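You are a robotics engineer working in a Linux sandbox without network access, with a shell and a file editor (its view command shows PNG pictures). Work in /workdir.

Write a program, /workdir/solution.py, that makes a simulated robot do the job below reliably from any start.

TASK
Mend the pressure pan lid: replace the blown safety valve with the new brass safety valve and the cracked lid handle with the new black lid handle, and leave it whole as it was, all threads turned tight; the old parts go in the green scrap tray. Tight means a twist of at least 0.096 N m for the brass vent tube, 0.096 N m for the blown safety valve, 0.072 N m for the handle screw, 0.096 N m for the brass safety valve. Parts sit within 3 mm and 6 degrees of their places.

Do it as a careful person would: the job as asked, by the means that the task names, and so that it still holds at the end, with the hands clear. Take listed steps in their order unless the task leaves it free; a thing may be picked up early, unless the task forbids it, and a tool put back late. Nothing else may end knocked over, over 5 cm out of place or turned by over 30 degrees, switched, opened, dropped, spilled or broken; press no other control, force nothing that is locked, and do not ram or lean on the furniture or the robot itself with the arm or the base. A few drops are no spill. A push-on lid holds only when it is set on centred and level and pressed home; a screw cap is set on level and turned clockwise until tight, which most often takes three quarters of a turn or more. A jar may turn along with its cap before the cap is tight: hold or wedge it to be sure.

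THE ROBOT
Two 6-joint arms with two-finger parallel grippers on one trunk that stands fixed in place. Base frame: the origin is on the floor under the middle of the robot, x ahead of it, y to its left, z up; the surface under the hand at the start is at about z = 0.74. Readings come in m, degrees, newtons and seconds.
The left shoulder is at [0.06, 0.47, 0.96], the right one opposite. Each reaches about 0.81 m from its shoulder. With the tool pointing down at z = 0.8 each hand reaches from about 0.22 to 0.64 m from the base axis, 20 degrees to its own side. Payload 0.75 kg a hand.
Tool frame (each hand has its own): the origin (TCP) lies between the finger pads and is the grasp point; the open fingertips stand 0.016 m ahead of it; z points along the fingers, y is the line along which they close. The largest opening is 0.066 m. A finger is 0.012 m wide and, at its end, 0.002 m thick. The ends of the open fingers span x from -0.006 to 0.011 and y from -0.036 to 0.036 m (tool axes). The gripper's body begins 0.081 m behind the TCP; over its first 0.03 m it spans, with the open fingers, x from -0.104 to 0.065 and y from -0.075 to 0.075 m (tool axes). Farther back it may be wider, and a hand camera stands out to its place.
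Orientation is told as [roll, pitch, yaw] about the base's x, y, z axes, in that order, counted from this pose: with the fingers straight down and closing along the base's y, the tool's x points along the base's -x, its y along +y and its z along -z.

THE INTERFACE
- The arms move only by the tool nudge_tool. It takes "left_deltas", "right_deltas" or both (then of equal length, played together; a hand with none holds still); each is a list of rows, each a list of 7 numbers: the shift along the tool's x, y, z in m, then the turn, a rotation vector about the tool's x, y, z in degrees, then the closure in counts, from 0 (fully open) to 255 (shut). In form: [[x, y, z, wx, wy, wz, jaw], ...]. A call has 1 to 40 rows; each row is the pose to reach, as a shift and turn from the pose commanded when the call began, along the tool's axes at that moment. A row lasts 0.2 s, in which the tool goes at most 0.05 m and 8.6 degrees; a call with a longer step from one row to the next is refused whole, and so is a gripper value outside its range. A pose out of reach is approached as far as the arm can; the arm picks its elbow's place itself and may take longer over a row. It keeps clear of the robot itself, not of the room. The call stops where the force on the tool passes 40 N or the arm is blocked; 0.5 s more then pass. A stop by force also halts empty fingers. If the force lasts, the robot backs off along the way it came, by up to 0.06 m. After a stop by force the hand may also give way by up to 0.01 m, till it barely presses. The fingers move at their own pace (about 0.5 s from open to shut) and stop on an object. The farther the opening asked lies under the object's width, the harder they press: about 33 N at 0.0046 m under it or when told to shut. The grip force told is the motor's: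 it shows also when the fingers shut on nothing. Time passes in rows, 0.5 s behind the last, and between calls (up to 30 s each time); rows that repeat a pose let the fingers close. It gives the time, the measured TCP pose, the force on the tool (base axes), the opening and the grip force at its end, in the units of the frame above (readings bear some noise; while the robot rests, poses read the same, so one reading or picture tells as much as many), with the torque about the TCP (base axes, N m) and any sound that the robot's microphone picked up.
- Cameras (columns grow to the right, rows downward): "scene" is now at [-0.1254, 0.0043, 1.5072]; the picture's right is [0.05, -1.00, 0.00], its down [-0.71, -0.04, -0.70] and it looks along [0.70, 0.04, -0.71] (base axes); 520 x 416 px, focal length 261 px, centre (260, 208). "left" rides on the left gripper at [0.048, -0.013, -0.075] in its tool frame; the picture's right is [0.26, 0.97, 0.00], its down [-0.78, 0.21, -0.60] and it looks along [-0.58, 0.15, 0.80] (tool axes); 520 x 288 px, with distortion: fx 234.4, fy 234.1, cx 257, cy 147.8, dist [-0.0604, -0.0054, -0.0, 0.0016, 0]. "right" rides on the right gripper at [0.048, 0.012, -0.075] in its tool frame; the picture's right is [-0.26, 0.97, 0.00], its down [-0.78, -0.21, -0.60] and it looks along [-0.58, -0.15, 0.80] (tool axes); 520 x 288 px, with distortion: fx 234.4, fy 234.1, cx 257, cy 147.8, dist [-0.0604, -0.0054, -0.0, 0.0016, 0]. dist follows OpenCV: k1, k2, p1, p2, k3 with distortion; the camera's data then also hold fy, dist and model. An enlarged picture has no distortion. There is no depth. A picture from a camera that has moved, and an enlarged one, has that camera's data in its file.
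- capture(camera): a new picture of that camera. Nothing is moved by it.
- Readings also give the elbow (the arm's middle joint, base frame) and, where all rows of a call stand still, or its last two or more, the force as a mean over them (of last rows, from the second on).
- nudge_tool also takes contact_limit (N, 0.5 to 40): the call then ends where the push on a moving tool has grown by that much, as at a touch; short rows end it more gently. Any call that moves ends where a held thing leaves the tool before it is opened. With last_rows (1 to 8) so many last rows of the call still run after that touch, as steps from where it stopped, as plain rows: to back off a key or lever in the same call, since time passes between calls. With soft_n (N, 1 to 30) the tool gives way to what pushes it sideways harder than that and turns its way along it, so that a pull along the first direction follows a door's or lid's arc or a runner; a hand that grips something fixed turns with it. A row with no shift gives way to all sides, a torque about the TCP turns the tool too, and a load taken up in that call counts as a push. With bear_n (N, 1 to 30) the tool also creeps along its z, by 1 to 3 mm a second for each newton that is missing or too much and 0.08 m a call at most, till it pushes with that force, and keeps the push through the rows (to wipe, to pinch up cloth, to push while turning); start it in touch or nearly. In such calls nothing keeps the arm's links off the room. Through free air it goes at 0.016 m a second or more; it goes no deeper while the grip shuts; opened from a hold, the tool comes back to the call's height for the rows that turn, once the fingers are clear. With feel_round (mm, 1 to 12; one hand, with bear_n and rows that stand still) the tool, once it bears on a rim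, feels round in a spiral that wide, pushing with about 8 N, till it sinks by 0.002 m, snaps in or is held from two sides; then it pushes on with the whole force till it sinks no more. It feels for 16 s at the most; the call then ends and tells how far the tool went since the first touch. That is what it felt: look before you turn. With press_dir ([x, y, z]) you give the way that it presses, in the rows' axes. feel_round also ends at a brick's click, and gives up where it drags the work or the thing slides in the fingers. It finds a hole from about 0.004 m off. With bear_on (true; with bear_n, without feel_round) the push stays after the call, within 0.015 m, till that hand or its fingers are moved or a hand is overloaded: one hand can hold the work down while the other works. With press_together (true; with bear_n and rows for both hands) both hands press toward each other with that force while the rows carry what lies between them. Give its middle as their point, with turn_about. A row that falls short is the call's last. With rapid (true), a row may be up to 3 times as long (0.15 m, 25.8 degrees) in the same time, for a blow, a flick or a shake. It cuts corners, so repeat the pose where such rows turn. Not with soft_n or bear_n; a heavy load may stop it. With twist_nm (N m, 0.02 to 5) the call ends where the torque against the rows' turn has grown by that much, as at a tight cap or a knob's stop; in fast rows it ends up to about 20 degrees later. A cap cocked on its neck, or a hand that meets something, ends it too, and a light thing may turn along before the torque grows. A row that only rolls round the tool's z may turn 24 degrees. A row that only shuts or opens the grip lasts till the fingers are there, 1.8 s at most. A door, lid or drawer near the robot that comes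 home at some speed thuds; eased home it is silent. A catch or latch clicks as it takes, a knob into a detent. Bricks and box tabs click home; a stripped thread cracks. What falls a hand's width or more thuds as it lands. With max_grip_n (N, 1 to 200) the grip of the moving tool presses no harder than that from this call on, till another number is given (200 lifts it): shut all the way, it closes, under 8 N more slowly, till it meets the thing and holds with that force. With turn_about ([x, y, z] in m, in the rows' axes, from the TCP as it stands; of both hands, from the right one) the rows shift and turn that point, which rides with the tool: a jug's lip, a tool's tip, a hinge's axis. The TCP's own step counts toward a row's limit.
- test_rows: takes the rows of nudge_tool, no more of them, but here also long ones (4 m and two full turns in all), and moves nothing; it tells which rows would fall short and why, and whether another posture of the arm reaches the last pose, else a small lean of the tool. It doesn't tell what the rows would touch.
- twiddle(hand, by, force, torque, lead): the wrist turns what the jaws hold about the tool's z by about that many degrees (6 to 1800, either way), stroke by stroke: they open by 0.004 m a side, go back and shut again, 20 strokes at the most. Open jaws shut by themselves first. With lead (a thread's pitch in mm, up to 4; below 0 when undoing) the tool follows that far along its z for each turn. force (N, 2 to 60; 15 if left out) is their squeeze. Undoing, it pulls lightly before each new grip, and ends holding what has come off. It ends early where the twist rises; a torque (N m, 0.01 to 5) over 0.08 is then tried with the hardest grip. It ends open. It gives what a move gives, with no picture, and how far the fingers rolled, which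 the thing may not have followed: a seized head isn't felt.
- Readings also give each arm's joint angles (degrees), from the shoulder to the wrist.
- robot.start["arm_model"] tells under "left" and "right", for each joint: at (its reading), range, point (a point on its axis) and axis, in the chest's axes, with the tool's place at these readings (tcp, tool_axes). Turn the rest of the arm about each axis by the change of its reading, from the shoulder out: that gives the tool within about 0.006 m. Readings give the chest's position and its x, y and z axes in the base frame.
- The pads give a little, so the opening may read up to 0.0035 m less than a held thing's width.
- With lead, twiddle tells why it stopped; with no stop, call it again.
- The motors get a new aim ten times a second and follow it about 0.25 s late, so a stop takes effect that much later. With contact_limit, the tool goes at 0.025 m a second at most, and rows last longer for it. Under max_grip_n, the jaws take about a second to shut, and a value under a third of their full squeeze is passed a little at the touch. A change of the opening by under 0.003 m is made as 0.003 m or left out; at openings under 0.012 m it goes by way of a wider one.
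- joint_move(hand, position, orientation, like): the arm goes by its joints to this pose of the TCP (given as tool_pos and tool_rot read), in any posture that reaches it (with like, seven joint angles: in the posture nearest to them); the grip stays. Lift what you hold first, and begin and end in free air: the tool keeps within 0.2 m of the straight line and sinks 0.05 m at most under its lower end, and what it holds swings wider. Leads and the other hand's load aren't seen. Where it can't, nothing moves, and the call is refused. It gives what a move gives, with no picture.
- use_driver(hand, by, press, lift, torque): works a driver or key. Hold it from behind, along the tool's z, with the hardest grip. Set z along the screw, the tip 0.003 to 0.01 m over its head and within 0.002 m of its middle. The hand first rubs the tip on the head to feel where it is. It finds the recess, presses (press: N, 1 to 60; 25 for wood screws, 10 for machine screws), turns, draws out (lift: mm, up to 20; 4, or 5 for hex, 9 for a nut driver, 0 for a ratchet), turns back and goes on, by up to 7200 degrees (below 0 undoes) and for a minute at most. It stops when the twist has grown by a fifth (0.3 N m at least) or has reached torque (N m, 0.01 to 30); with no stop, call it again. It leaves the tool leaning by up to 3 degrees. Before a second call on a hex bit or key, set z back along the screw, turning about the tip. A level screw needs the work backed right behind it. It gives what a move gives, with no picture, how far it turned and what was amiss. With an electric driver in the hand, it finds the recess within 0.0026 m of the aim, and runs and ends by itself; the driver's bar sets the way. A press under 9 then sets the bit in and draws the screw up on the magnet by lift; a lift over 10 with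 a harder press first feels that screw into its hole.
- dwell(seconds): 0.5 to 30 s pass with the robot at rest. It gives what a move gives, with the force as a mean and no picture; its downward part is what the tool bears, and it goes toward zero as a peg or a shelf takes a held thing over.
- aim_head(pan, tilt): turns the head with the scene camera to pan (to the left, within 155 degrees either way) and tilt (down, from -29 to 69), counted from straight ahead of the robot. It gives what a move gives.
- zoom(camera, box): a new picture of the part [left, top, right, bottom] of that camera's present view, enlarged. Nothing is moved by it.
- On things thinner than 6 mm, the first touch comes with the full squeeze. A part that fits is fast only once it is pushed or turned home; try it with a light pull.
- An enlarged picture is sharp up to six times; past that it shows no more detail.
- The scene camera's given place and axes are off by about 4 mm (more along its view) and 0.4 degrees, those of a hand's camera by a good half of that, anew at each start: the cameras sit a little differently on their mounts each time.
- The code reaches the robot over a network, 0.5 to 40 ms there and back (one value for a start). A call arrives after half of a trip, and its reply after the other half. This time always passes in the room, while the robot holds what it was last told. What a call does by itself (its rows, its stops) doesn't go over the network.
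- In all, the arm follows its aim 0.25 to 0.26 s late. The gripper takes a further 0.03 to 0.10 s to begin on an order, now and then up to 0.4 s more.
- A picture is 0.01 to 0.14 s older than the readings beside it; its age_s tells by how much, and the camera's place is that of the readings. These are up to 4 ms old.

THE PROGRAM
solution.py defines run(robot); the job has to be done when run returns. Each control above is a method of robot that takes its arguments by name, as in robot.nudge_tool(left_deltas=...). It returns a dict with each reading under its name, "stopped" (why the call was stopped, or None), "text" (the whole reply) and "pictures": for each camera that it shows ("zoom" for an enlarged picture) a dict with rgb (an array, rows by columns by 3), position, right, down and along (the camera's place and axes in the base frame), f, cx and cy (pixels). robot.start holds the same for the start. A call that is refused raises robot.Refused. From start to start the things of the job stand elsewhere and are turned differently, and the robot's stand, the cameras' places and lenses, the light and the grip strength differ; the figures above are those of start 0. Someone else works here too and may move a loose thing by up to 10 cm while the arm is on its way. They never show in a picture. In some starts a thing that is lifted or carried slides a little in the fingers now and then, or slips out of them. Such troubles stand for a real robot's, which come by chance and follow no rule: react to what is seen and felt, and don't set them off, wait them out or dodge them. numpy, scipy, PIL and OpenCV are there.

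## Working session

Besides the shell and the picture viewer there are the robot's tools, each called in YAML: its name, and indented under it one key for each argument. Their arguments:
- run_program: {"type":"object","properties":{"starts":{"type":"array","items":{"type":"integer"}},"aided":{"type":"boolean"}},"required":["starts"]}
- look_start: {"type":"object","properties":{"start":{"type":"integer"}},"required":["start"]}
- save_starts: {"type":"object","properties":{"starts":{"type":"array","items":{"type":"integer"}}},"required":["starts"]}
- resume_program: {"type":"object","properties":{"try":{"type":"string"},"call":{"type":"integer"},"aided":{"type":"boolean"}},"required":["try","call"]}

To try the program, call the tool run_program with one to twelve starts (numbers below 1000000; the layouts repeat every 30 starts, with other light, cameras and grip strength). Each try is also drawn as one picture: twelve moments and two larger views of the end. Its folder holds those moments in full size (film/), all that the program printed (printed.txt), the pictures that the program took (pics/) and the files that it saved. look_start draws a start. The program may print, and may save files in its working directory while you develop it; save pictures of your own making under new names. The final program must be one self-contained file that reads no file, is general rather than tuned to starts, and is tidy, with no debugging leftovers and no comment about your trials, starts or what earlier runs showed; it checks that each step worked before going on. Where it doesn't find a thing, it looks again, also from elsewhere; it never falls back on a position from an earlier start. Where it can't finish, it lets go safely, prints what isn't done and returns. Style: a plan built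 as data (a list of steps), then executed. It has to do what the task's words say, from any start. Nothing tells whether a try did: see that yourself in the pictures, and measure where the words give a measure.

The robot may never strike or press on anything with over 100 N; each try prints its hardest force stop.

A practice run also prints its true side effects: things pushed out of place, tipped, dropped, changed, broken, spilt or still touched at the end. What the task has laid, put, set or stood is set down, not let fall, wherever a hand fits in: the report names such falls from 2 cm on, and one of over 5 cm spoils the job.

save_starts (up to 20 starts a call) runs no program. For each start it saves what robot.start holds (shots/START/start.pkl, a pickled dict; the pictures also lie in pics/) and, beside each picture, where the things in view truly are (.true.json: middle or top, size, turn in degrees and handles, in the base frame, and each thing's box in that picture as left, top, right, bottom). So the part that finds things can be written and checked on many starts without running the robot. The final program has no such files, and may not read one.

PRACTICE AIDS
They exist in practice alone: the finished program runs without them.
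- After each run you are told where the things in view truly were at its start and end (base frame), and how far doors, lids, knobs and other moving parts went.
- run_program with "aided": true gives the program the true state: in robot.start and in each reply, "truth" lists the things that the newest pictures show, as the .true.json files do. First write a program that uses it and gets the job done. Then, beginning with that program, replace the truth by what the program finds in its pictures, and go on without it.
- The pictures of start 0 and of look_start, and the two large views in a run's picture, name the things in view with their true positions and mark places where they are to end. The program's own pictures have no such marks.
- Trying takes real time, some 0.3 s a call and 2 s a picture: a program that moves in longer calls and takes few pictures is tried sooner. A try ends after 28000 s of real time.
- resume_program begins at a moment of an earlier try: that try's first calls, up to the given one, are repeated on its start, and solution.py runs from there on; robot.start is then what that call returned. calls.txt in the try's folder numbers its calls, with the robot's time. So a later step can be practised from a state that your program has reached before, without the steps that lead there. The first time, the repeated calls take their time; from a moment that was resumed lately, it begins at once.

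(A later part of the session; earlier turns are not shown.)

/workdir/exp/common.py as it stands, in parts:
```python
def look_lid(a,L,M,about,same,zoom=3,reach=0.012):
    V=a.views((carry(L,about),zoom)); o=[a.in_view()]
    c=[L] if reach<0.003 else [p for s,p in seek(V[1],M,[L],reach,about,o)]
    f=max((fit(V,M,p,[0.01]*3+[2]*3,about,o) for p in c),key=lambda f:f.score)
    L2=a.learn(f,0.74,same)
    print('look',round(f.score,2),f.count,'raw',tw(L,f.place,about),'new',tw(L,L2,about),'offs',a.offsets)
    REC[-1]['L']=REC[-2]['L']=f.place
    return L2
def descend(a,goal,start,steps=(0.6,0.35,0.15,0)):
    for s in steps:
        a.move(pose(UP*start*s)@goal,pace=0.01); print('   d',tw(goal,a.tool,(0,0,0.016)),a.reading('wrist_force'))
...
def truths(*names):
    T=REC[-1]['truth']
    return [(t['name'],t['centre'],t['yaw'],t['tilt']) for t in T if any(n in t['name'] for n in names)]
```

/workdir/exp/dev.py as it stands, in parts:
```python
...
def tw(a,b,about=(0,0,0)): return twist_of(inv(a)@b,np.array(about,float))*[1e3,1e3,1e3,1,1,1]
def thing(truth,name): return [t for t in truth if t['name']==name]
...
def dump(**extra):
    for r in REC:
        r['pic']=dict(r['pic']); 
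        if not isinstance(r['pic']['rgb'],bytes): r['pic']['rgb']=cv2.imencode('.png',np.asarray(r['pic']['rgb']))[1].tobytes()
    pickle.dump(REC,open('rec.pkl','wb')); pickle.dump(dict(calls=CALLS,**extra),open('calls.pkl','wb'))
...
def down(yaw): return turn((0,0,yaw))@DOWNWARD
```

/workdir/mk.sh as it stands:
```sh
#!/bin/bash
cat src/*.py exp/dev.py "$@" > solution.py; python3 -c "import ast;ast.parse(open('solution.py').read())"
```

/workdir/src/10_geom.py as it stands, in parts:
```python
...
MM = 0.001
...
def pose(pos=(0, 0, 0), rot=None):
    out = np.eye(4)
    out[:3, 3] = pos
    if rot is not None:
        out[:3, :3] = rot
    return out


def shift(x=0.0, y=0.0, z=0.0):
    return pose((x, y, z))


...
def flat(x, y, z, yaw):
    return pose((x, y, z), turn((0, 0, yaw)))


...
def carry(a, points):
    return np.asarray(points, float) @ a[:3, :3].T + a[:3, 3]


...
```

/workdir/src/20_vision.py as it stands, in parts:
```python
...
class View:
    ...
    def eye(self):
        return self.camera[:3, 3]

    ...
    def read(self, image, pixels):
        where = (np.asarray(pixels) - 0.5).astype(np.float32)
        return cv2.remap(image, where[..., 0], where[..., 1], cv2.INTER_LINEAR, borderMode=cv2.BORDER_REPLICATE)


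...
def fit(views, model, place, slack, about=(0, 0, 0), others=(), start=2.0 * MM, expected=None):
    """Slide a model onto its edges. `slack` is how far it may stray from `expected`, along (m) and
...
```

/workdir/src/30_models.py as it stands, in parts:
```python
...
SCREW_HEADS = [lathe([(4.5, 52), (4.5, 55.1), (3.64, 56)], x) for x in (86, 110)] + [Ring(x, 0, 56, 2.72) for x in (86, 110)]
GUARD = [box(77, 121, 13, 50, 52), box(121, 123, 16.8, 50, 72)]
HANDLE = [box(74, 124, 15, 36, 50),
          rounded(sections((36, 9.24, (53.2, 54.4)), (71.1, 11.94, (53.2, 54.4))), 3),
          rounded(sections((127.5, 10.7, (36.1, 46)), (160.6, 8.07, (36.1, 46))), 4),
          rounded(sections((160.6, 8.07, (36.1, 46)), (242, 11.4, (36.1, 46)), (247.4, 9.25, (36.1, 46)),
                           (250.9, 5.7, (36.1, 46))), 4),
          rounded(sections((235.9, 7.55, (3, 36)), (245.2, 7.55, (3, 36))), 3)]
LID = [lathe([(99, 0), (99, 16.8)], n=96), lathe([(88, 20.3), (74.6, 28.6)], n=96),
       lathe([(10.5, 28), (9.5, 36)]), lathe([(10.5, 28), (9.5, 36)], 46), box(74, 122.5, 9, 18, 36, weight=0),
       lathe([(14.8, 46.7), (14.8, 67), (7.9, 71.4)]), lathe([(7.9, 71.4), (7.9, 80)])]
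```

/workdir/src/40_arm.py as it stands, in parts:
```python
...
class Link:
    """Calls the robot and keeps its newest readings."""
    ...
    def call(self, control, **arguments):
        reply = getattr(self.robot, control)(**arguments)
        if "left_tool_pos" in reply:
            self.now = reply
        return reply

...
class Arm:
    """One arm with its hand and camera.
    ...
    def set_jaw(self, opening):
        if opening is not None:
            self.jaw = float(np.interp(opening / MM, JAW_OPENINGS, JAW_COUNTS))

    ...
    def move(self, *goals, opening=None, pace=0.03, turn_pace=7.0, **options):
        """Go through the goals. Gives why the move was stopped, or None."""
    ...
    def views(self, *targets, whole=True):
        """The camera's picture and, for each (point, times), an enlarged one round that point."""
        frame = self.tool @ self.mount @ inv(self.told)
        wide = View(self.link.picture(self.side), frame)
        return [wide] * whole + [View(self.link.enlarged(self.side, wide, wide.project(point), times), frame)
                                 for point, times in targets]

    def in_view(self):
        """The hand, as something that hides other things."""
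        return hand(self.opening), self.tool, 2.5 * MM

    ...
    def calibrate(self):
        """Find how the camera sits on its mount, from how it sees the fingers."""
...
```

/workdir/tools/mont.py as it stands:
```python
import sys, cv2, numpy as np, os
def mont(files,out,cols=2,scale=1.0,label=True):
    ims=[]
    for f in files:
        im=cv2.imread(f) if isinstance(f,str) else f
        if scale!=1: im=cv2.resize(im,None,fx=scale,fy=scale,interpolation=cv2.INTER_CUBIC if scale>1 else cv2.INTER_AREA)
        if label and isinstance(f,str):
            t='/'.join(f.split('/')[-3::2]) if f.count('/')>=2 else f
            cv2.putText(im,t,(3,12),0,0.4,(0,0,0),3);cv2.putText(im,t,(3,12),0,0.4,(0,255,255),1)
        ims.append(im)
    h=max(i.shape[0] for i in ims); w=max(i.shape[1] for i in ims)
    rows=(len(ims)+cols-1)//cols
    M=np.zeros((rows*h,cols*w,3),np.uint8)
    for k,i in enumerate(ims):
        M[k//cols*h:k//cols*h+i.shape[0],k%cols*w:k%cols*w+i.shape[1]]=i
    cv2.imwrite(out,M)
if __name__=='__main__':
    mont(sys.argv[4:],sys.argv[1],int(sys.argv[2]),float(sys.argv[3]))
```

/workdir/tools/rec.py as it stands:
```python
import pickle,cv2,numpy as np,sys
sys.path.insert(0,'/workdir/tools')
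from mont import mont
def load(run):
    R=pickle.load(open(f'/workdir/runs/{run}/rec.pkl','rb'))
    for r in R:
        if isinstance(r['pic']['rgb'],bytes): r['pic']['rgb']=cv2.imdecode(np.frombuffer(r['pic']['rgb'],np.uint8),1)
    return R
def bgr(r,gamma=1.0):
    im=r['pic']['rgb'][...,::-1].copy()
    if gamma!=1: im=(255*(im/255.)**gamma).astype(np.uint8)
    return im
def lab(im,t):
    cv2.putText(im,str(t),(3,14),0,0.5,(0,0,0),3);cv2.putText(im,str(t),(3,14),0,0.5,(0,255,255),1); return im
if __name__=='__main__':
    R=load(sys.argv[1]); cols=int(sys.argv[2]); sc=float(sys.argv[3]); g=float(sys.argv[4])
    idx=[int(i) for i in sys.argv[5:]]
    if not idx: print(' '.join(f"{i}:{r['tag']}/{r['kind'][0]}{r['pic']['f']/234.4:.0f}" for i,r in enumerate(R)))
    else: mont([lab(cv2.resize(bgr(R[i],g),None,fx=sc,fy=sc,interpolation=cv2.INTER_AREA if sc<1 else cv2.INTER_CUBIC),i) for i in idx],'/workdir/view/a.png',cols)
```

run_program:
  starts: [5]
  aided: true

```text
start 5: the program ran to its end; ended at 184 s after 62 calls; force stops 0; side effects: handle guard is still touched; picture: runs/011_start5/film.png
truly, at the start (base frame, m): pressure pan lid middle [0.421, 0.212, 0.76], turned -87.0 degrees; black lid handle middle [0.46, 0.572, 0.773], turned -2.0 degrees; steel hand guard middle [0.425, 0.124, 0.801], turned -87.0 degrees; brass vent tube middle [0.42, 0.224, 0.787], turned -87.0 degrees; small whistle weight middle [0.42, 0.224, 0.802], turned -87.0 degrees; brass safety valve middle [0.311, 0.43, 0.753], turned -100.0 degrees; handle screw middle [0.424, 0.138, 0.785], turned -87.0 degrees; handle screw middle [0.425, 0.114, 0.785], turned -87.0 degrees; blown safety valve middle [0.422, 0.178, 0.779], turned -87.0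 degrees; cracked lid handle middle [0.427, 0.08, 0.769], turned -87.0 degrees; scrap tray top [0.437, -0.151, 0.744], turned -87.0 degrees; green scrap tray middle [0.437, -0.151, 0.755], turned -87.0 degrees; cross screwdriver middle [0.456, 0.445, 0.759], turned -2.0 degrees; repair tray middle [0.458, 0.507, 0.76], turned -92.0 degrees
truly, at the end (base frame, m): pressure pan lid middle [0.422, 0.212, 0.76], turned -87.0 degrees; black lid handle middle [0.46, 0.572, 0.773], turned -2.0 degrees; steel hand guard middle [0.427, 0.124, 0.801], turned -87.0 degrees; small whistle weight middle [0.421, 0.224, 0.802], turned -87.0 degrees; brass safety valve middle [0.311, 0.43, 0.753], turned -100.0 degrees; handle screw middle [0.426, 0.138, 0.79], turned 156.0 degrees; handle screw middle [0.427, 0.114, 0.785], turned -85.0 degrees; cracked lid handle middle [0.429, 0.08, 0.769], turned -87.0 degrees; scrap tray top [0.437, -0.151, 0.744], turned -87.0 degrees; green scrap tray middle [0.437, -0.151, 0.755], turned -87.0 degrees; cross screwdriver middle [0.456, 0.445, 0.759], turned -2.0 degrees; pan lid leaflet middle [0.782, 0.138, 0.873], turned -95.0 degrees; repair tray middle [0.458, 0.507, 0.76], turned -92.0 degrees
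79 -0.12 -0.05 -0.21]
[('pressure pan lid', [0.421, 0.213, 0.76], -87.0, 0), ('handle screw', [0.425, 0.138, 0.788], 21.0, 0), ('handle screw', [0.426, 0.114, 0.785], -86.0, 0), ('cross screwdriver', [0.456, 0.445, 0.759], -2.0, 0), ('pan lid leaflet', [0.782, 0.138, 0.873], -95.0, 0)] real 246.39604139328003
st #48 t 136.2 F [-1.6, 0.3, 0.7] T [-0.11, -0.03, 0.02] op 0.0139 0.0 q [ 43.5  38.8  81.1  -2.5  59.7 -46.4] 
[ 0.88  1.91 -0.79 -0.12 -0.05 -0.11]
[('pressure pan lid', [0.421, 0.212, 0.76], -87.0, 0), ('handle screw', [0.426, 0.138, 0.789], -167.0, 0), ('handle screw', [0.427, 0.114, 0.785], -86.0, 0), ('cross screwdriver', [0.456, 0.445, 0.759], -2.0, 0), ('pan lid leaflet', [0.782, 0.138, 0.873], -95.0, 0)] real 278.9737491607666
st #51 t 148.3 F [0.2, -1.1, 0.8] T [-0.04, 0.0, -0.05] op 0.0139 0.0 q [ 43.4  38.8  81.   -2.5  59.9 -46.5] 
[ 1.57  2.21 -0.8  -0.03  0.05 -0.11]
[('pressure pan lid', [0.421, 0.213, 0.76], -87.0, 0), ('handle screw', [0.425, 0.138, 0.789], 3.0, 0), ('handle screw', [0.426, 0.114, 0.785], -86.0, 0), ('cross screwdriver', [0.456, 0.445, 0.759], -2.0, 0), ('pan lid leaflet', [0.782, 0.138, 0.873], -95.0, 0)] real 305.6610748767853
st #54 t 160.4 F [-1.4, 1.7, 0.9] T [-0.05, 0.03, 0.06] op 0.0139 0.1 q [ 43.5  38.7  81.1  -2.4  59.9 -46.3] 
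[ 1.08  0.7  -1.01  0.08  0.06 -0.21]
[('pressure pan lid', [0.422, 0.212, 0.76], -87.0, 0), ('handle screw', [0.426, 0.138, 0.789], 174.0, 0), ('handle screw', [0.427, 0.114, 0.785], -86.0, 0), ('cross screwdriver', [0.456, 0.445, 0.759], -2.0, 0), ('pan lid leaflet', [0.782, 0.138, 0.873], -95.0, 0)] real 326.38699889183044
st #57 t 172.0 F [1.0, -1.0, 0.5] T [0.03, 0.12, 0.03] op 0.0139 0.0 q [ 43.4  38.8  81.   -2.3  59.9 -46.4] 
[ 0.96  1.61 -1.01  0.08 -0.05 -0.21]
[('pressure pan lid', [0.421, 0.212, 0.76], -87.0, 0), ('handle screw', [0.425, 0.138, 0.79], -18.0, 0), ('handle screw', [0.426, 0.114, 0.785], -86.0, 0), ('cross screwdriver', [0.456, 0.445, 0.759], -2.0, 0), ('pan lid leaflet', [0.782, 0.138, 0.873], -95.0, 0)] real 344.2505552768707
st #60 t 184.0 F [0.5, -0.6, 0.4] T [-0.07, 0.03, 0.03] op 0.0139 0.1 q [ 43.5  38.8  81.1  -2.5  59.7 -46.4] 
[ 0.98  2.01 -0.89 -0.12 -0.05 -0.11]
[('pressure pan lid', [0.422, 0.212, 0.76], -87.0, 0), ('handle screw', [0.426, 0.138, 0.79], 156.0, 0), ('handle screw', [0.427, 0.114, 0.785], -85.0, 0), ('cross screwdriver', [0.456, 0.445, 0.759], -2.0, 0), ('pan lid leaflet', [0.782, 0.138, 0.873], -95.0, 0)] real 376.95276522636414
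```

```bash
cd /workdir; cut -c1-260 runs/011_start5/printed.txt | grep -v "^st " | sed 's/handle screw/S/g; s/pressure pan lid/L/g'; python3 tools/rec.py 011_start5 4 0.7 0.8 10 12 14 16 18 20 22 26 30 34 36 38
```

```text
mount 0.7452646701561036 [-1.6  -0.27 -1.91  0.05 -0.14  0.04]
 #9 t 9.7 F [-5.3, 5.6, 0.5] T [0.22, 0.08, 0.02] op 0.0299 0.1 q [ 42.3  32.3  76.8   0.   71.6 -44.8] 
look 0.77 1162 raw [ 1.74  1.98 -2.38  1.83  1.33 -3.85] new [ 7.71 -7.27  0.17  0.    0.   -3.14] offs [-0.04 -0.21 -0.05  2.31  0.67 -0.06]
look 0.81 652 raw [-0.47 -0.48  0.07 -0.18  0.2  -0.14] new [-1.28  2.44  0.17  0.    0.    0.56] offs [-0.35 -0.05 -0.37  2.35  0.7   0.31]
   d [ -0.64  -0.13 -11.17  -0.1   -0.04   0.45] [ 0.8 -1.   2.9]
   d [ 0.88 -1.5  -1.56  0.39  0.39  0.12] [-0.8 -0.6  2.7]
   d [ 0.47 -0.63 -0.05  0.19  0.3  -0.19] [ 1.  -1.5  5.8]
   d [ 0.47 -0.63 -0.05  0.2   0.3  -0.29] [-1.6  0.   5.5]
look 0.71 525 raw [ 0.01 -0.04  0.56  0.25 -0.1   0.29] new [0.08 0.47 0.2  0.   0.   0.39] offs [-0.39  0.12 -0.62  2.37  0.87  0.36]
[ 0.39 -0.45 -0.8   0.28  0.36  0.  ]
real 20.385648488998413
[ 0.48  0.9  -0.81  0.08 -0.05 -0.11]
[('L', [0.422, 0.212, 0.76], -87.0, 0), ('S', [0.426, 0.137, 0.785], 85.0, 0), ('S', [0.427, 0.113, 0.785], -87.0, 0), ('cross screwdriver', [0.456, 0.445, 0.759], -2.0, 0), ('pan lid leaflet', [0.782, 0.138, 0.873], -95.0,
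[ 1.09  2.4  -0.88 -0.22  0.05 -0.11]
[('L', [0.422, 0.212, 0.76], -87.0, 0), ('S', [0.426, 0.138, 0.786], -104.0, 0), ('S', [0.427, 0.114, 0.785], -87.0, 0), ('cross screwdriver', [0.456, 0.445, 0.759], -2.0, 0), ('pan lid leaflet', [0.782, 0.138, 0.873], -95.
[ 0.79  1.6  -0.89 -0.13  0.05 -0.01]
[('L', [0.421, 0.212, 0.76], -87.0, 0), ('S', [0.425, 0.138, 0.786], 69.0, 0), ('S', [0.426, 0.114, 0.785], -87.0, 0), ('cross screwdriver', [0.456, 0.445, 0.759], -2.0, 0), ('pan lid leaflet', [0.782, 0.138, 0.873], -95.0,
[ 0.68  1.39 -0.9  -0.02  0.05 -0.11]
[('L', [0.422, 0.212, 0.76], -87.0, 0), ('S', [0.426, 0.137, 0.786], -122.0, 0), ('S', [0.427, 0.114, 0.785], -86.0, 0), ('cross screwdriver', [0.456, 0.445, 0.759], -2.0, 0), ('pan lid leaflet', [0.782, 0.138, 0.873], -95.
[ 0.58  1.4  -0.9  -0.03 -0.06  0.39]
[('L', [0.422, 0.212, 0.76], -87.0, 0), ('S', [0.426, 0.138, 0.787], 52.0, 0), ('S', [0.427, 0.114, 0.785], -86.0, 0), ('cross screwdriver', [0.456, 0.445, 0.759], -2.0, 0), ('pan lid leaflet', [0.782, 0.138, 0.873], -95.0,
[ 0.89  2.61 -0.78 -0.22 -0.05 -0.11]
[('L', [0.421, 0.212, 0.76], -87.0, 0), ('S', [0.425, 0.138, 0.787], -132.0, 0), ('S', [0.427, 0.114, 0.785], -86.0, 0), ('cross screwdriver', [0.456, 0.445, 0.759], -2.0, 0), ('pan lid leaflet', [0.782, 0.138, 0.873], -95.
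[ 1.57  2.   -0.79 -0.02  0.16 -0.31]
[('L', [0.421, 0.212, 0.76], -87.0, 0), ('S', [0.425, 0.138, 0.788], 40.0, 0), ('S', [0.426, 0.114, 0.785], -86.0, 0), ('cross screwdriver', [0.456, 0.445, 0.759], -2.0, 0), ('pan lid leaflet', [0.782, 0.138, 0.873], -95.0,
[ 0.68  0.49 -1.02  0.18  0.05 -0.11]
[('L', [0.422, 0.212, 0.76], -87.0, 0), ('S', [0.426, 0.138, 0.788], -149.0, 0), ('S', [0.427, 0.114, 0.785], -86.0, 0), ('cross screwdriver', [0.456, 0.445, 0.759], -2.0, 0), ('pan lid leaflet', [0.782, 0.138, 0.873], -95.
[ 0.88  2.11 -0.79 -0.12 -0.05 -0.21]
[('L', [0.421, 0.213, 0.76], -87.0, 0), ('S', [0.425, 0.138, 0.788], 21.0, 0), ('S', [0.426, 0.114, 0.785], -86.0, 0), ('cross screwdriver', [0.456, 0.445, 0.759], -2.0, 0), ('pan lid leaflet', [0.782, 0.138, 0.873], -95.0,
[ 0.88  1.91 -0.79 -0.12 -0.05 -0.11]
[('L', [0.421, 0.212, 0.76], -87.0, 0), ('S', [0.426, 0.138, 0.789], -167.0, 0), ('S', [0.427, 0.114, 0.785], -86.0, 0), ('cross screwdriver', [0.456, 0.445, 0.759], -2.0, 0), ('pan lid leaflet', [0.782, 0.138, 0.873], -95.
[ 1.57  2.21 -0.8  -0.03  0.05 -0.11]
[('L', [0.421, 0.213, 0.76], -87.0, 0), ('S', [0.425, 0.138, 0.789], 3.0, 0), ('S', [0.426, 0.114, 0.785], -86.0, 0), ('cross screwdriver', [0.456, 0.445, 0.759], -2.0, 0), ('pan lid leaflet', [0.782, 0.138, 0.873], -95.0, 
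[ 1.08  0.7  -1.01  0.08  0.06 -0.21]
[('L', [0.422, 0.212, 0.76], -87.0, 0), ('S', [0.426, 0.138, 0.789], 174.0, 0), ('S', [0.427, 0.114, 0.785], -86.0, 0), ('cross screwdriver', [0.456, 0.445, 0.759], -2.0, 0), ('pan lid leaflet', [0.782, 0.138, 0.873], -95.0
[ 0.96  1.61 -1.01  0.08 -0.05 -0.21]
[('L', [0.421, 0.212, 0.76], -87.0, 0), ('S', [0.425, 0.138, 0.79], -18.0, 0), ('S', [0.426, 0.114, 0.785], -86.0, 0), ('cross screwdriver', [0.456, 0.445, 0.759], -2.0, 0), ('pan lid leaflet', [0.782, 0.138, 0.873], -95.0,
[ 0.98  2.01 -0.89 -0.12 -0.05 -0.11]
[('L', [0.422, 0.212, 0.76], -87.0, 0), ('S', [0.426, 0.138, 0.79], 156.0, 0), ('S', [0.427, 0.114, 0.785], -85.0, 0), ('cross screwdriver', [0.456, 0.445, 0.759], -2.0, 0), ('pan lid leaflet', [0.782, 0.138, 0.873], -95.0,
```

View /workdir/view/a.png

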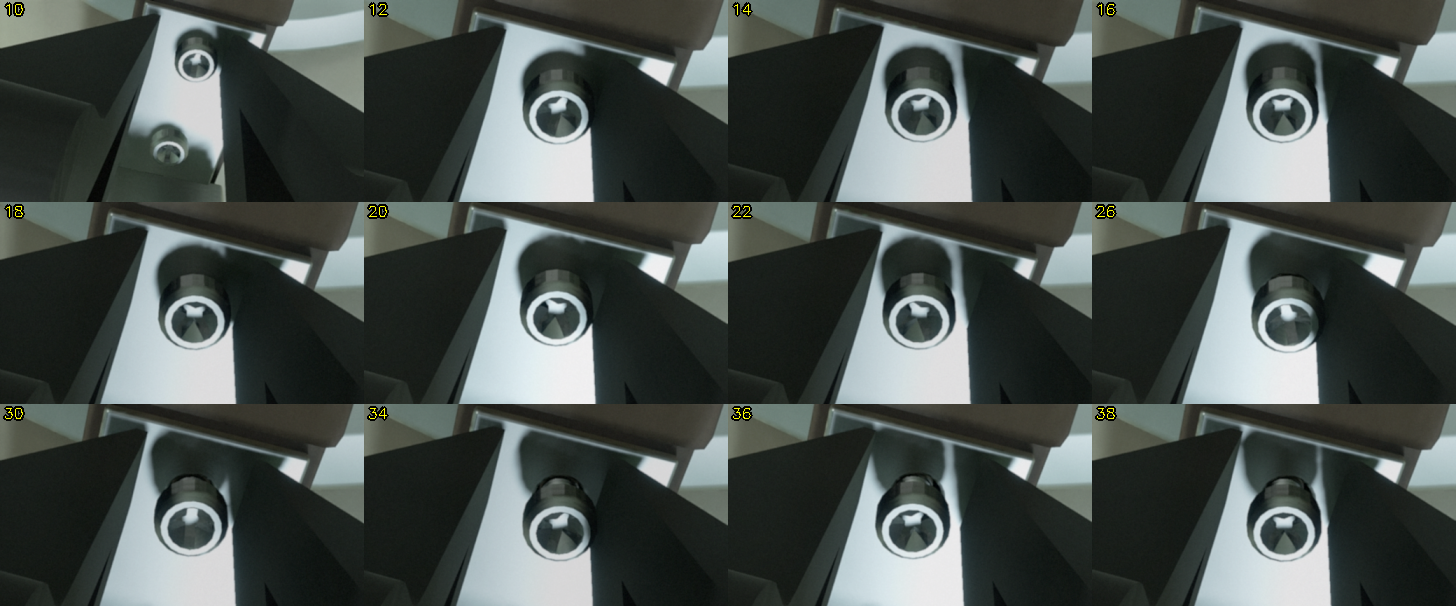

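```bash
cd /workdir; cat >> exp/common.py <<'E'
def strokes2(a,n,first,last,wide=0.013,rise=0.0,**k):
    a.set_jaw(wide); op=a.jaw; rows=[]; z=0
    def go(f,t,j):
        m=int(np.ceil(abs(t-f)/23.9))
        for i in range(1,m+1): rows.append([0,0,-z,0,0,float(f+(t-f)*i/m),j])
    go(0,first,op)
    for i in range(n):
        rows.append(rows[-1][:6]+[255]); go(first,last,255); rows.append(rows[-1][:6]+[op])
        go(last,first if i<n-1 else 0,op)
    r=a.link.call('nudge_tool',**{a.side+'_deltas':rows},**k); a.read(); return r
def begin(robot):
    link=Link(robot); a=Arm(link,'left'); b=Arm(link,'right')
    T=robot.start['truth']
    w=np.array(thing(T,'small whistle weight')[0]['centre']); yaw=thing(T,'pressure pan lid')[0]['yaw']
    L=flat(w[0],w[1],0.74,yaw)
    b.move(pose((0.3,-0.4,1.05),down(0)))
    f=a.calibrate(); print('mount',f.score,tw(np.eye(4),a.mount))
    return link,a,b,L
E
cat > exp/e9.py <<'E'
def run(robot):
  try:
    t0=_time.time()
    link,a,b,L=begin(robot); M=LID+HANDLE+GUARD+SCREW_HEADS; about=np.array([0.098,0,0.052])
    def at(h,ang=0,x=110): return L@shift(x*MM,0,(52+16+h)*MM)@pose(rot=down(ang))@shift(-0.0005)
    a.move(at(80),opening=0.03)
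    L=look_lid(a,L,M,about,False,reach=0.02)
    a.move(at(28),opening=0.013); L=look_lid(a,L,M,about,True)
    descend(a,at(1.8),0.026)
    L=look_lid(a,L,M,about,True,reach=0); print(tw(at(0),a.tool)); L0=L
    for ang in (20,-20,28,-28,36,-36,45,-45):
        rows=[[0,0,0,0,0,ang*s,a.jaw] for s in (0.5,1,1,1,0.5,0)]
        link.call('nudge_tool',left_deltas=rows); a.read()
        V=a.views((carry(L,about),3)); f=fit(V,M,L,[0.01]*3+[2]*3,about,[a.in_view()]); L=f.place
        print(ang,round(f.score,2),'tool in lid',tw(at(0),a.tool),'lid moved',tw(L0,L,about))
    a.move(at(5)); descend(a,at(1.8),0.003,(0.5,0))
    print('real',_time.time()-t0)
    for i in range(14):
        r=strokes2(a,6,22,-22); 
        V=a.views((carry(L,(0.110,0,0.056)),4),whole=False); print(link.now['t'],tw(at(0),a.tool)[:3],[x[1:] for x in truths('handle screw','pan lid')[:3]],'real',round(_time.time()-t0))
  finally: dump()
E
./mk.sh exp/common.py exp/e9.py
```

```text
(no output)
```

run_program:
  starts: [5,0,1]
  aided: true

```text
start 5: the program ran to its end; ended at 201 s after 89 calls; force stops 0; side effects: none; picture: runs/012_start5/film.png
truly, at the start (base frame, m): pressure pan lid middle [0.421, 0.212, 0.76], turned -87.0 degrees; black lid handle middle [0.46, 0.572, 0.773], turned -2.0 degrees; steel hand guard middle [0.425, 0.124, 0.801], turned -87.0 degrees; brass vent tube middle [0.42, 0.224, 0.787], turned -87.0 degrees; small whistle weight middle [0.42, 0.224, 0.802], turned -87.0 degrees; brass safety valve middle [0.311, 0.43, 0.753], turned -100.0 degrees; handle screw middle [0.424, 0.138, 0.785], turned -87.0 degrees; handle screw middle [0.425, 0.114, 0.785], turned -87.0 degrees; blown safety valve middle [0.422, 0.178, 0.779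], turned -87.0 degrees; cracked lid handle middle [0.427, 0.08, 0.769], turned -87.0 degrees; scrap tray top [0.437, -0.151, 0.744], turned -87.0 degrees; green scrap tray middle [0.437, -0.151, 0.755], turned -87.0 degrees; cross screwdriver middle [0.456, 0.445, 0.759], turned -2.0 degrees; repair tray middle [0.458, 0.507, 0.76], turned -92.0 degrees
truly, at the end (base frame, m): pressure pan lid middle [0.414, 0.19, 0.76], turned -91.0 degrees; black lid handle middle [0.46, 0.572, 0.773], turned -2.0 degrees; steel hand guard middle [0.412, 0.102, 0.801], turned -91.0 degrees; small whistle weight middle [0.414, 0.202, 0.802], turned -91.0 degrees; brass safety valve middle [0.311, 0.43, 0.753], turned -100.0 degrees; handle screw middle [0.413, 0.116, 0.785], turned -91.0 degrees; cracked lid handle middle [0.411, 0.058, 0.769], turned -91.0 degrees; scrap tray top [0.437, -0.151, 0.744], turned -87.0 degrees; green scrap tray middle [0.437, -0.151, 0.755], turned -87.0 degrees; cross screwdriver middle [0.456, 0.445, 0.759], turned -2.0 degrees; pan lid leaflet middle [0.782, 0.138, 0.873], turned -95.0 degrees; repair tray middle [0.458, 0.507, 0.76], turned -92.0 degrees
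ol in lid [ 6.07 -0.65 -1.44  0.29 -0.38  1.88] lid moved [ 4.45  1.08 -0.1   0.14  0.36  1.83]
-36 0.75 tool in lid [ 7.08 -1.74 -1.12 -0.07 -0.13  1.2 ] lid moved [ 5.3   1.98  0.08 -0.24  0.11  1.95]
45 0.79 tool in lid [ 7.87  1.98 -1.42  0.53 -0.41 -5.6 ] lid moved [ 6.46 -1.05 -0.21  0.47  0.49 -5.75]
-45 0.75 tool in lid [ 8.   -0.41 -1.63  0.49 -0.94  2.57] lid moved [ 7.58  0.22 -0.57  0.51  0.94  3.33]
   d [ 0.23 -0.1  -0.18  0.19  0.25  0.13] [-0.8  1.7  0.5]
   d [ 0.23 -0.1  -0.18  0.19  0.25  0.13] [0.  1.9 0.6]
real 62.24547052383423
43.8 [-2.87 -0.84 -2.02] [([0.416, 0.19, 0.76], -91.0, 0), ([0.414, 0.116, 0.785], -91.0, 0), ([0.782, 0.138, 0.873], -95.0, 0)] real 83
55.1 [-3.22 -2.47 -2.26] [([0.415, 0.19, 0.76], -91.0, 0), ([0.414, 0.115, 0.785], -91.0, 0), ([0.413, 0.091, 0.785], -52.0, 0)] real 97
67.7 [-4.14 -1.47 -1.75] [([0.415, 0.19, 0.76], -91.0, 0), ([0.414, 0.115, 0.785], -91.0, 0), ([0.782, 0.138, 0.873], -95.0, 0)] real 107
79.8 [-2.93 -1.85 -2.45] [([0.414, 0.191, 0.76], -92.0, 0), ([0.412, 0.116, 0.785], -91.0, 0), ([0.782, 0.138, 0.873], -95.0, 0)] real 117
92.4 [-2.63 -2.34 -1.95] [([0.415, 0.191, 0.76], -91.0, 0), ([0.413, 0.116, 0.785], -91.0, 0), ([0.782, 0.138, 0.873], -95.0, 0)] real 126
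103.7 [-3.34 -1.96 -1.66] [([0.415, 0.191, 0.76], -91.0, 0), ([0.413, 0.116, 0.785], -91.0, 0), ([0.782, 0.138, 0.873], -95.0, 0)] real 134
116.4 [-3.04 -2.16 -1.76] [([0.415, 0.191, 0.76], -91.0, 0), ([0.413, 0.116, 0.785], -91.0, 0), ([0.782, 0.138, 0.873], -95.0, 0)] real 147
127.8 [-3.05 -2.05 -1.76] [([0.415, 0.191, 0.76], -91.0, 0), ([0.413, 0.116, 0.785], -91.0, 0), ([0.782, 0.138, 0.873], -95.0, 0)] real 160
139.7 [-3.04 -1.75 -1.64] [([0.415, 0.19, 0.76], -91.0, 0), ([0.413, 0.116, 0.785], -91.0, 0), ([0.782, 0.138, 0.873], -95.0, 0)] real 174
151.5 [-2.75 -2.04 -1.66] [([0.415, 0.19, 0.76], -91.0, 0), ([0.414, 0.116, 0.785], -91.0, 0), ([0.413, 0.092, 0.785], -55.0, 0)] real 187
164.2 [-3.64 -1.97 -1.66] [([0.414, 0.19, 0.76], -91.0, 0), ([0.413, 0.116, 0.785], -91.0, 0), ([0.782, 0.138, 0.873], -95.0, 0)] real 201
177.2 [-3.32 -2.47 -2.07] [([0.414, 0.19, 0.76], -91.0, 0), ([0.413, 0.116, 0.785], -91.0, 0), ([0.413, 0.092, 0.785], -54.0, 0)] real 215
189.2 [-2.65 -1.74 -1.84] [([0.414, 0.19, 0.76], -91.0, 0), ([0.413, 0.116, 0.785], -91.0, 0), ([0.782, 0.138, 0.873], -95.0, 0)] real 230
200.9 [-3.24 -2.06 -1.96] [([0.414, 0.19, 0.76], -91.0, 0), ([0.413, 0.116, 0.785], -91.0, 0), ([0.782, 0.138, 0.873], -95.0, 0)] real 240

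start 0: the program crashed; ended at 30 s after 44 calls; force stops 0; side effects: none; picture: runs/012_start0/film.png
truly, at the start (base frame, m): pressure pan lid middle [0.438, 0.129, 0.76], turned -87.0 degrees; black lid handle middle [0.442, 0.469, 0.773], turned -2.0 degrees; steel hand guard middle [0.442, 0.041, 0.801], turned -87.0 degrees; small whistle weight middle [0.437, 0.14, 0.802], turned -87.0 degrees; handle screw middle [0.441, 0.055, 0.785], turned -87.0 degrees; cracked lid handle middle [0.444, -0.003, 0.769], turned -87.0 degrees; scrap tray top [0.463, -0.25, 0.744], turned -79.0 degrees; green scrap tray middle [0.463, -0.25, 0.755], turned -79.0 degrees; cross screwdriver middle [0.437, 0.343, 0.759], turned -2.0 degrees; repair tray middle [0.44, 0.405, 0.76], turned -92.0 degrees
truly, at the end (base frame, m): pressure pan lid middle [0.457, 0.117, 0.76], turned -98.0 degrees; black lid handle middle [0.442, 0.469, 0.773], turned -2.0 degrees; steel hand guard middle [0.444, 0.03, 0.801], turned -98.0 degrees; small whistle weight middle [0.459, 0.129, 0.802], turned -98.0 degrees; handle screw middle [0.446, 0.044, 0.785], turned -98.0 degrees; handle screw middle [0.443, 0.02, 0.785], turned -98.0 degrees; cracked lid handle middle [0.438, -0.014, 0.769], turned -98.0 degrees; scrap tray top [0.463, -0.25, 0.744], turned -79.0 degrees; green scrap tray middle [0.463, -0.25, 0.755], turned -79.0 degrees; pan lid leaflet middle [0.758, 0.094, 0.873], turned -84.0 degrees; cross screwdriver middle [0.437, 0.343, 0.759], turned -2.0 degrees; repair tray middle [0.44, 0.405, 0.76], turned -92.0 degrees
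mount 0.8456051411145623 [-1.41  2.28  0.83 -0.33  0.25  0.12]
look 0.87 1130 raw [-4.46  2.23 -2.83 -0.76  1.76 -1.81] new [ 4.07  5.78  0.18  0.    0.   -1.82] offs [-0.02 -0.2  -0.27  0.51 -1.37  0.01]
look 0.85 907 raw [-0.04 -0.46  0.55 -0.06  0.27  0.17] new [-0.74  1.6   0.15  0.    0.    1.16] offs [-0.26  0.04 -0.67  0.58 -1.32  0.75]
   d [ 4.55 -1.37 -1.    0.67  1.14 -0.07] [ 1.5 -0.9  2.5]
   d [ 1.46  0.08  0.19  0.18  0.34 -0.05] [ 10.2 -10.7   1. ]
   d [ 0.61  0.17 -1.04  0.09  0.13 -0.05] [-0.4  0.7 -2.2]
   d [ 0.23  0.42 -1.07 -0.11 -0.07 -0.15] [ 10.5 -10.6   2.4]
look 0.84 821 raw [-0.17  0.11  0.24 -0.2  -0.01 -0.01] new [-0.11  0.46  0.01  0.    0.    0.28] offs [-0.26  0.14 -0.82  0.51 -1.3   1.05]
[ 0.07  0.26 -2.63 -0.17 -0.06 -0.16]
20 0.82 tool in lid [ 1.49 -0.28 -1.77 -0.35 -0.39 -0.46] lid moved [ 2.96 -0.32 -0.19 -0.07  0.14 -0.7 ]
-20 0.82 tool in lid [ 4.9  -2.38 -2.21 -0.47 -0.41  0.53] lid moved [ 5.43  1.82  0.06 -0.22  0.14  0.99]
28 0.82 tool in lid [ 5.33 -2.29 -2.83 -0.63 -0.25  1.06] lid moved [ 5.59  1.62  0.01 -0.35  0.1   0.82]
-28 0.82 tool in lid [ 6.23 -2.6  -3.56 -0.6  -0.29  0.65] lid moved [ 6.36  2.42  0.09 -0.25  0.12  1.31]
36 0.83 tool in lid [ 5.37 -2.17 -5.77 -0.52 -0.48  1.66] lid moved [ 6.19  2.12  0.2  -0.24  0.12  1.31]
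-36 0.8 tool in lid [ 7.87 -3.13 -2.31 -0.83 -0.43  1.19] lid moved [ 7.49  3.54  0.15 -0.38  0.15  1.95]
45 0.27 tool in lid [ 8.78 -2.63 -4.88 -0.93 -3.65 -2.04] lid moved [ 8.6   2.59  0.32 -0.55  3.3  -1.97]
-45 0.4 tool in lid [10.66 -4.52 -6.02 -0.48 -6.4  -5.55] lid moved [10.64  3.15 -0.68 -0.22  6.05 -5.27]
Traceback (most recent call last):
  File "solution.py", line 762, in run
    a.move(at(5)); descend(a,at(1.8),0.003,(0.5,0))
    ~~~~~~^^^^^^^
  File "solution.py", line 569, in move
    aims = self.route(goals, pace, turn_pace)
  File "solution.py", line 558, in route
    raise Trouble(f"a place is out of the {self.side} arm's reach")
<run_path>.Trouble: a place is out of the left arm's reach

start 1: the program crashed; ended at 5 s after 8 calls; force stops 0; side effects: none; picture: runs/012_start1/film.png
truly, at the start (base frame, m): pressure pan lid middle [0.484, 0.082, 0.76], turned -119.0 degrees; black lid handle middle [0.471, 0.443, 0.773], turned 7.0 degrees; steel hand guard middle [0.441, 0.005, 0.801], turned -119.0 degrees; small whistle weight middle [0.489, 0.092, 0.802], turned -119.0 degrees; cracked lid handle middle [0.419, -0.034, 0.769], turned -119.0 degrees; scrap tray top [0.469, -0.243, 0.744], turned -87.0 degrees; green scrap tray middle [0.469, -0.243, 0.755], turned -87.0 degrees; cross screwdriver middle [0.486, 0.317, 0.759], turned 7.0 degrees
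truly, at the end (base frame, m): pressure pan lid middle [0.484, 0.082, 0.76], turned -119.0 degrees; black lid handle middle [0.471, 0.443, 0.773], turned 7.0 degrees; steel hand guard middle [0.441, 0.005, 0.801], turned -119.0 degrees; small whistle weight middle [0.489, 0.092, 0.802], turned -119.0 degrees; brass safety valve middle [0.53, 0.556, 0.749], turned 106.0 degrees; handle screw middle [0.447, 0.017, 0.785], turned -119.0 degrees; cracked lid handle middle [0.419, -0.034, 0.769], turned -119.0 degrees; scrap tray top [0.469, -0.243, 0.744], turned -87.0 degrees; green scrap tray middle [0.469, -0.243, 0.755], turned -87.0 degrees; cross screwdriver middle [0.486, 0.317, 0.759], turned 7.0 degrees
mount 0.78331096228383 [ 2.06  0.3  -3.99  0.09  0.25 -0.31]
Traceback (most recent call last):
  File "solution.py", line 752, in run
    a.move(at(80),opening=0.03)
    ~~~~~~^^^^^^^^^^^^^^^^^^^^^
  File "solution.py", line 569, in move
    aims = self.route(goals, pace, turn_pace)
  File "solution.py", line 558, in route
    raise Trouble(f"a place is out of the {self.side} arm's reach")
<run_path>.Trouble: a place is out of the left arm's reach
```

```bash
cd /workdir; cut -c1-200 runs/012_start5/printed.txt | tail -n +2; grep "tool in lid" runs/012_start0/printed.txt
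```

```text
look 0.77 1173 raw [ 1.71  3.38 -1.52  1.43  0.96 -3.68] new [ 5.92 -4.03  0.09  0.    0.   -3.23] offs [-0.03 -0.17 -0.04  1.73  0.53 -0.06]
look 0.75 905 raw [ 0.25 -0.91 -0.04 -0.07  0.07 -0.03] new [-0.41  0.62  0.12  0.    0.   -0.35] offs [-0.23 -0.09 -0.22  1.8   0.6  -0.61]
   d [  0.6    0.45 -15.24  -0.14   0.25  -0.15] [ 1.  -0.7  2.9]
   d [-0.07 -1.33 -3.08  0.44  0.15  0.31] [ 0.5 -1.2  3. ]
   d [-0.11  0.32 -2.24 -0.06  0.17 -0.2 ] [ 3.4 -2.7  2. ]
   d [-1.22 -0.31 -2.27  0.14 -0.14 -0.1 ] [ 0.6 -0.5  1.8]
look 0.76 847 raw [ 0.08 -0.19  0.27 -0.28 -0.06 -0.14] new [ 0.09  1.07  0.15  0.    0.   -0.6 ] offs [-0.29  0.05 -0.46  1.73  0.66 -1.1 ]
[-1.11 -0.07 -3.8   0.07 -0.12 -0.24]
20 0.76 tool in lid [ 1.31  0.16 -1.22 -0.03 -0.13  0.14] lid moved [-0.08 -0.11 -0.03 -0.09  0.01  0.2 ]
-20 0.77 tool in lid [ 4.1  -1.1  -1.71 -0.06  0.03  0.79] lid moved [ 2.36  1.15 -0.12 -0.13  0.06  1.34]
28 0.79 tool in lid [ 3.52 -0.98 -1.68  0.11 -0.2   1.3 ] lid moved [ 2.39  1.07 -0.17 -0.05  0.08  1.35]
-28 0.73 tool in lid [ 6.15 -1.4  -1.24  0.05 -0.01  1.38] lid moved [ 3.77  2.2   0.05 -0.12  0.1   2.13]
36 0.77 tool in lid [ 6.07 -0.65 -1.44  0.29 -0.38  1.88] lid moved [ 4.45  1.08 -0.1   0.14  0.36  1.83]
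-36 0.75 tool in lid [ 7.08 -1.74 -1.12 -0.07 -0.13  1.2 ] lid moved [ 5.3   1.98  0.08 -0.24  0.11  1.95]
45 0.79 tool in lid [ 7.87  1.98 -1.42  0.53 -0.41 -5.6 ] lid moved [ 6.46 -1.05 -0.21  0.47  0.49 -5.75]
-45 0.75 tool in lid [ 8.   -0.41 -1.63  0.49 -0.94  2.57] lid moved [ 7.58  0.22 -0.57  0.51  0.94  3.33]
   d [ 0.23 -0.1  -0.18  0.19  0.25  0.13] [-0.8  1.7  0.5]
   d [ 0.23 -0.1  -0.18  0.19  0.25  0.13] [0.  1.9 0.6]
real 62.24547052383423
43.8 [-2.87 -0.84 -2.02] [([0.416, 0.19, 0.76], -91.0, 0), ([0.414, 0.116, 0.785], -91.0, 0), ([0.782, 0.138, 0.873], -95.0, 0)] real 83
55.1 [-3.22 -2.47 -2.26] [([0.415, 0.19, 0.76], -91.0, 0), ([0.414, 0.115, 0.785], -91.0, 0), ([0.413, 0.091, 0.785], -52.0, 0)] real 97
67.7 [-4.14 -1.47 -1.75] [([0.415, 0.19, 0.76], -91.0, 0), ([0.414, 0.115, 0.785], -91.0, 0), ([0.782, 0.138, 0.873], -95.0, 0)] real 107
79.8 [-2.93 -1.85 -2.45] [([0.414, 0.191, 0.76], -92.0, 0), ([0.412, 0.116, 0.785], -91.0, 0), ([0.782, 0.138, 0.873], -95.0, 0)] real 117
92.4 [-2.63 -2.34 -1.95] [([0.415, 0.191, 0.76], -91.0, 0), ([0.413, 0.116, 0.785], -91.0, 0), ([0.782, 0.138, 0.873], -95.0, 0)] real 126
103.7 [-3.34 -1.96 -1.66] [([0.415, 0.191, 0.76], -91.0, 0), ([0.413, 0.116, 0.785], -91.0, 0), ([0.782, 0.138, 0.873], -95.0, 0)] real 134
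116.4 [-3.04 -2.16 -1.76] [([0.415, 0.191, 0.76], -91.0, 0), ([0.413, 0.116, 0.785], -91.0, 0), ([0.782, 0.138, 0.873], -95.0, 0)] real 147
127.8 [-3.05 -2.05 -1.76] [([0.415, 0.191, 0.76], -91.0, 0), ([0.413, 0.116, 0.785], -91.0, 0), ([0.782, 0.138, 0.873], -95.0, 0)] real 160
139.7 [-3.04 -1.75 -1.64] [([0.415, 0.19, 0.76], -91.0, 0), ([0.413, 0.116, 0.785], -91.0, 0), ([0.782, 0.138, 0.873], -95.0, 0)] real 174
151.5 [-2.75 -2.04 -1.66] [([0.415, 0.19, 0.76], -91.0, 0), ([0.414, 0.116, 0.785], -91.0, 0), ([0.413, 0.092, 0.785], -55.0, 0)] real 187
164.2 [-3.64 -1.97 -1.66] [([0.414, 0.19, 0.76], -91.0, 0), ([0.413, 0.116, 0.785], -91.0, 0), ([0.782, 0.138, 0.873], -95.0, 0)] real 201
177.2 [-3.32 -2.47 -2.07] [([0.414, 0.19, 0.76], -91.0, 0), ([0.413, 0.116, 0.785], -91.0, 0), ([0.413, 0.092, 0.785], -54.0, 0)] real 215
189.2 [-2.65 -1.74 -1.84] [([0.414, 0.19, 0.76], -91.0, 0), ([0.413, 0.116, 0.785], -91.0, 0), ([0.782, 0.138, 0.873], -95.0, 0)] real 230
200.9 [-3.24 -2.06 -1.96] [([0.414, 0.19, 0.76], -91.0, 0), ([0.413, 0.116, 0.785], -91.0, 0), ([0.782, 0.138, 0.873], -95.0, 0)] real 240
20 0.82 tool in lid [ 1.49 -0.28 -1.77 -0.35 -0.39 -0.46] lid moved [ 2.96 -0.32 -0.19 -0.07  0.14 -0.7 ]
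-20 0.82 tool in lid [ 4.9  -2.38 -2.21 -0.47 -0.41  0.53] lid moved [ 5.43  1.82  0.06 -0.22  0.14  0.99]
28 0.82 tool in lid [ 5.33 -2.29 -2.83 -0.63 -0.25  1.06] lid moved [ 5.59  1.62  0.01 -0.35  0.1   0.82]
-28 0.82 tool in lid [ 6.23 -2.6  -3.56 -0.6  -0.29  0.65] lid moved [ 6.36  2.42  0.09 -0.25  0.12  1.31]
36 0.83 tool in lid [ 5.37 -2.17 -5.77 -0.52 -0.48  1.66] lid moved [ 6.19  2.12  0.2  -0.24  0.12  1.31]
-36 0.8 tool in lid [ 7.87 -3.13 -2.31 -0.83 -0.43  1.19] lid moved [ 7.49  3.54  0.15 -0.38  0.15  1.95]
45 0.27 tool in lid [ 8.78 -2.63 -4.88 -0.93 -3.65 -2.04] lid moved [ 8.6   2.59  0.32 -0.55  3.3  -1.97]
-45 0.4 tool in lid [10.66 -4.52 -6.02 -0.48 -6.4  -5.55] lid moved [10.64  3.15 -0.68 -0.22  6.05 -5.27]
```

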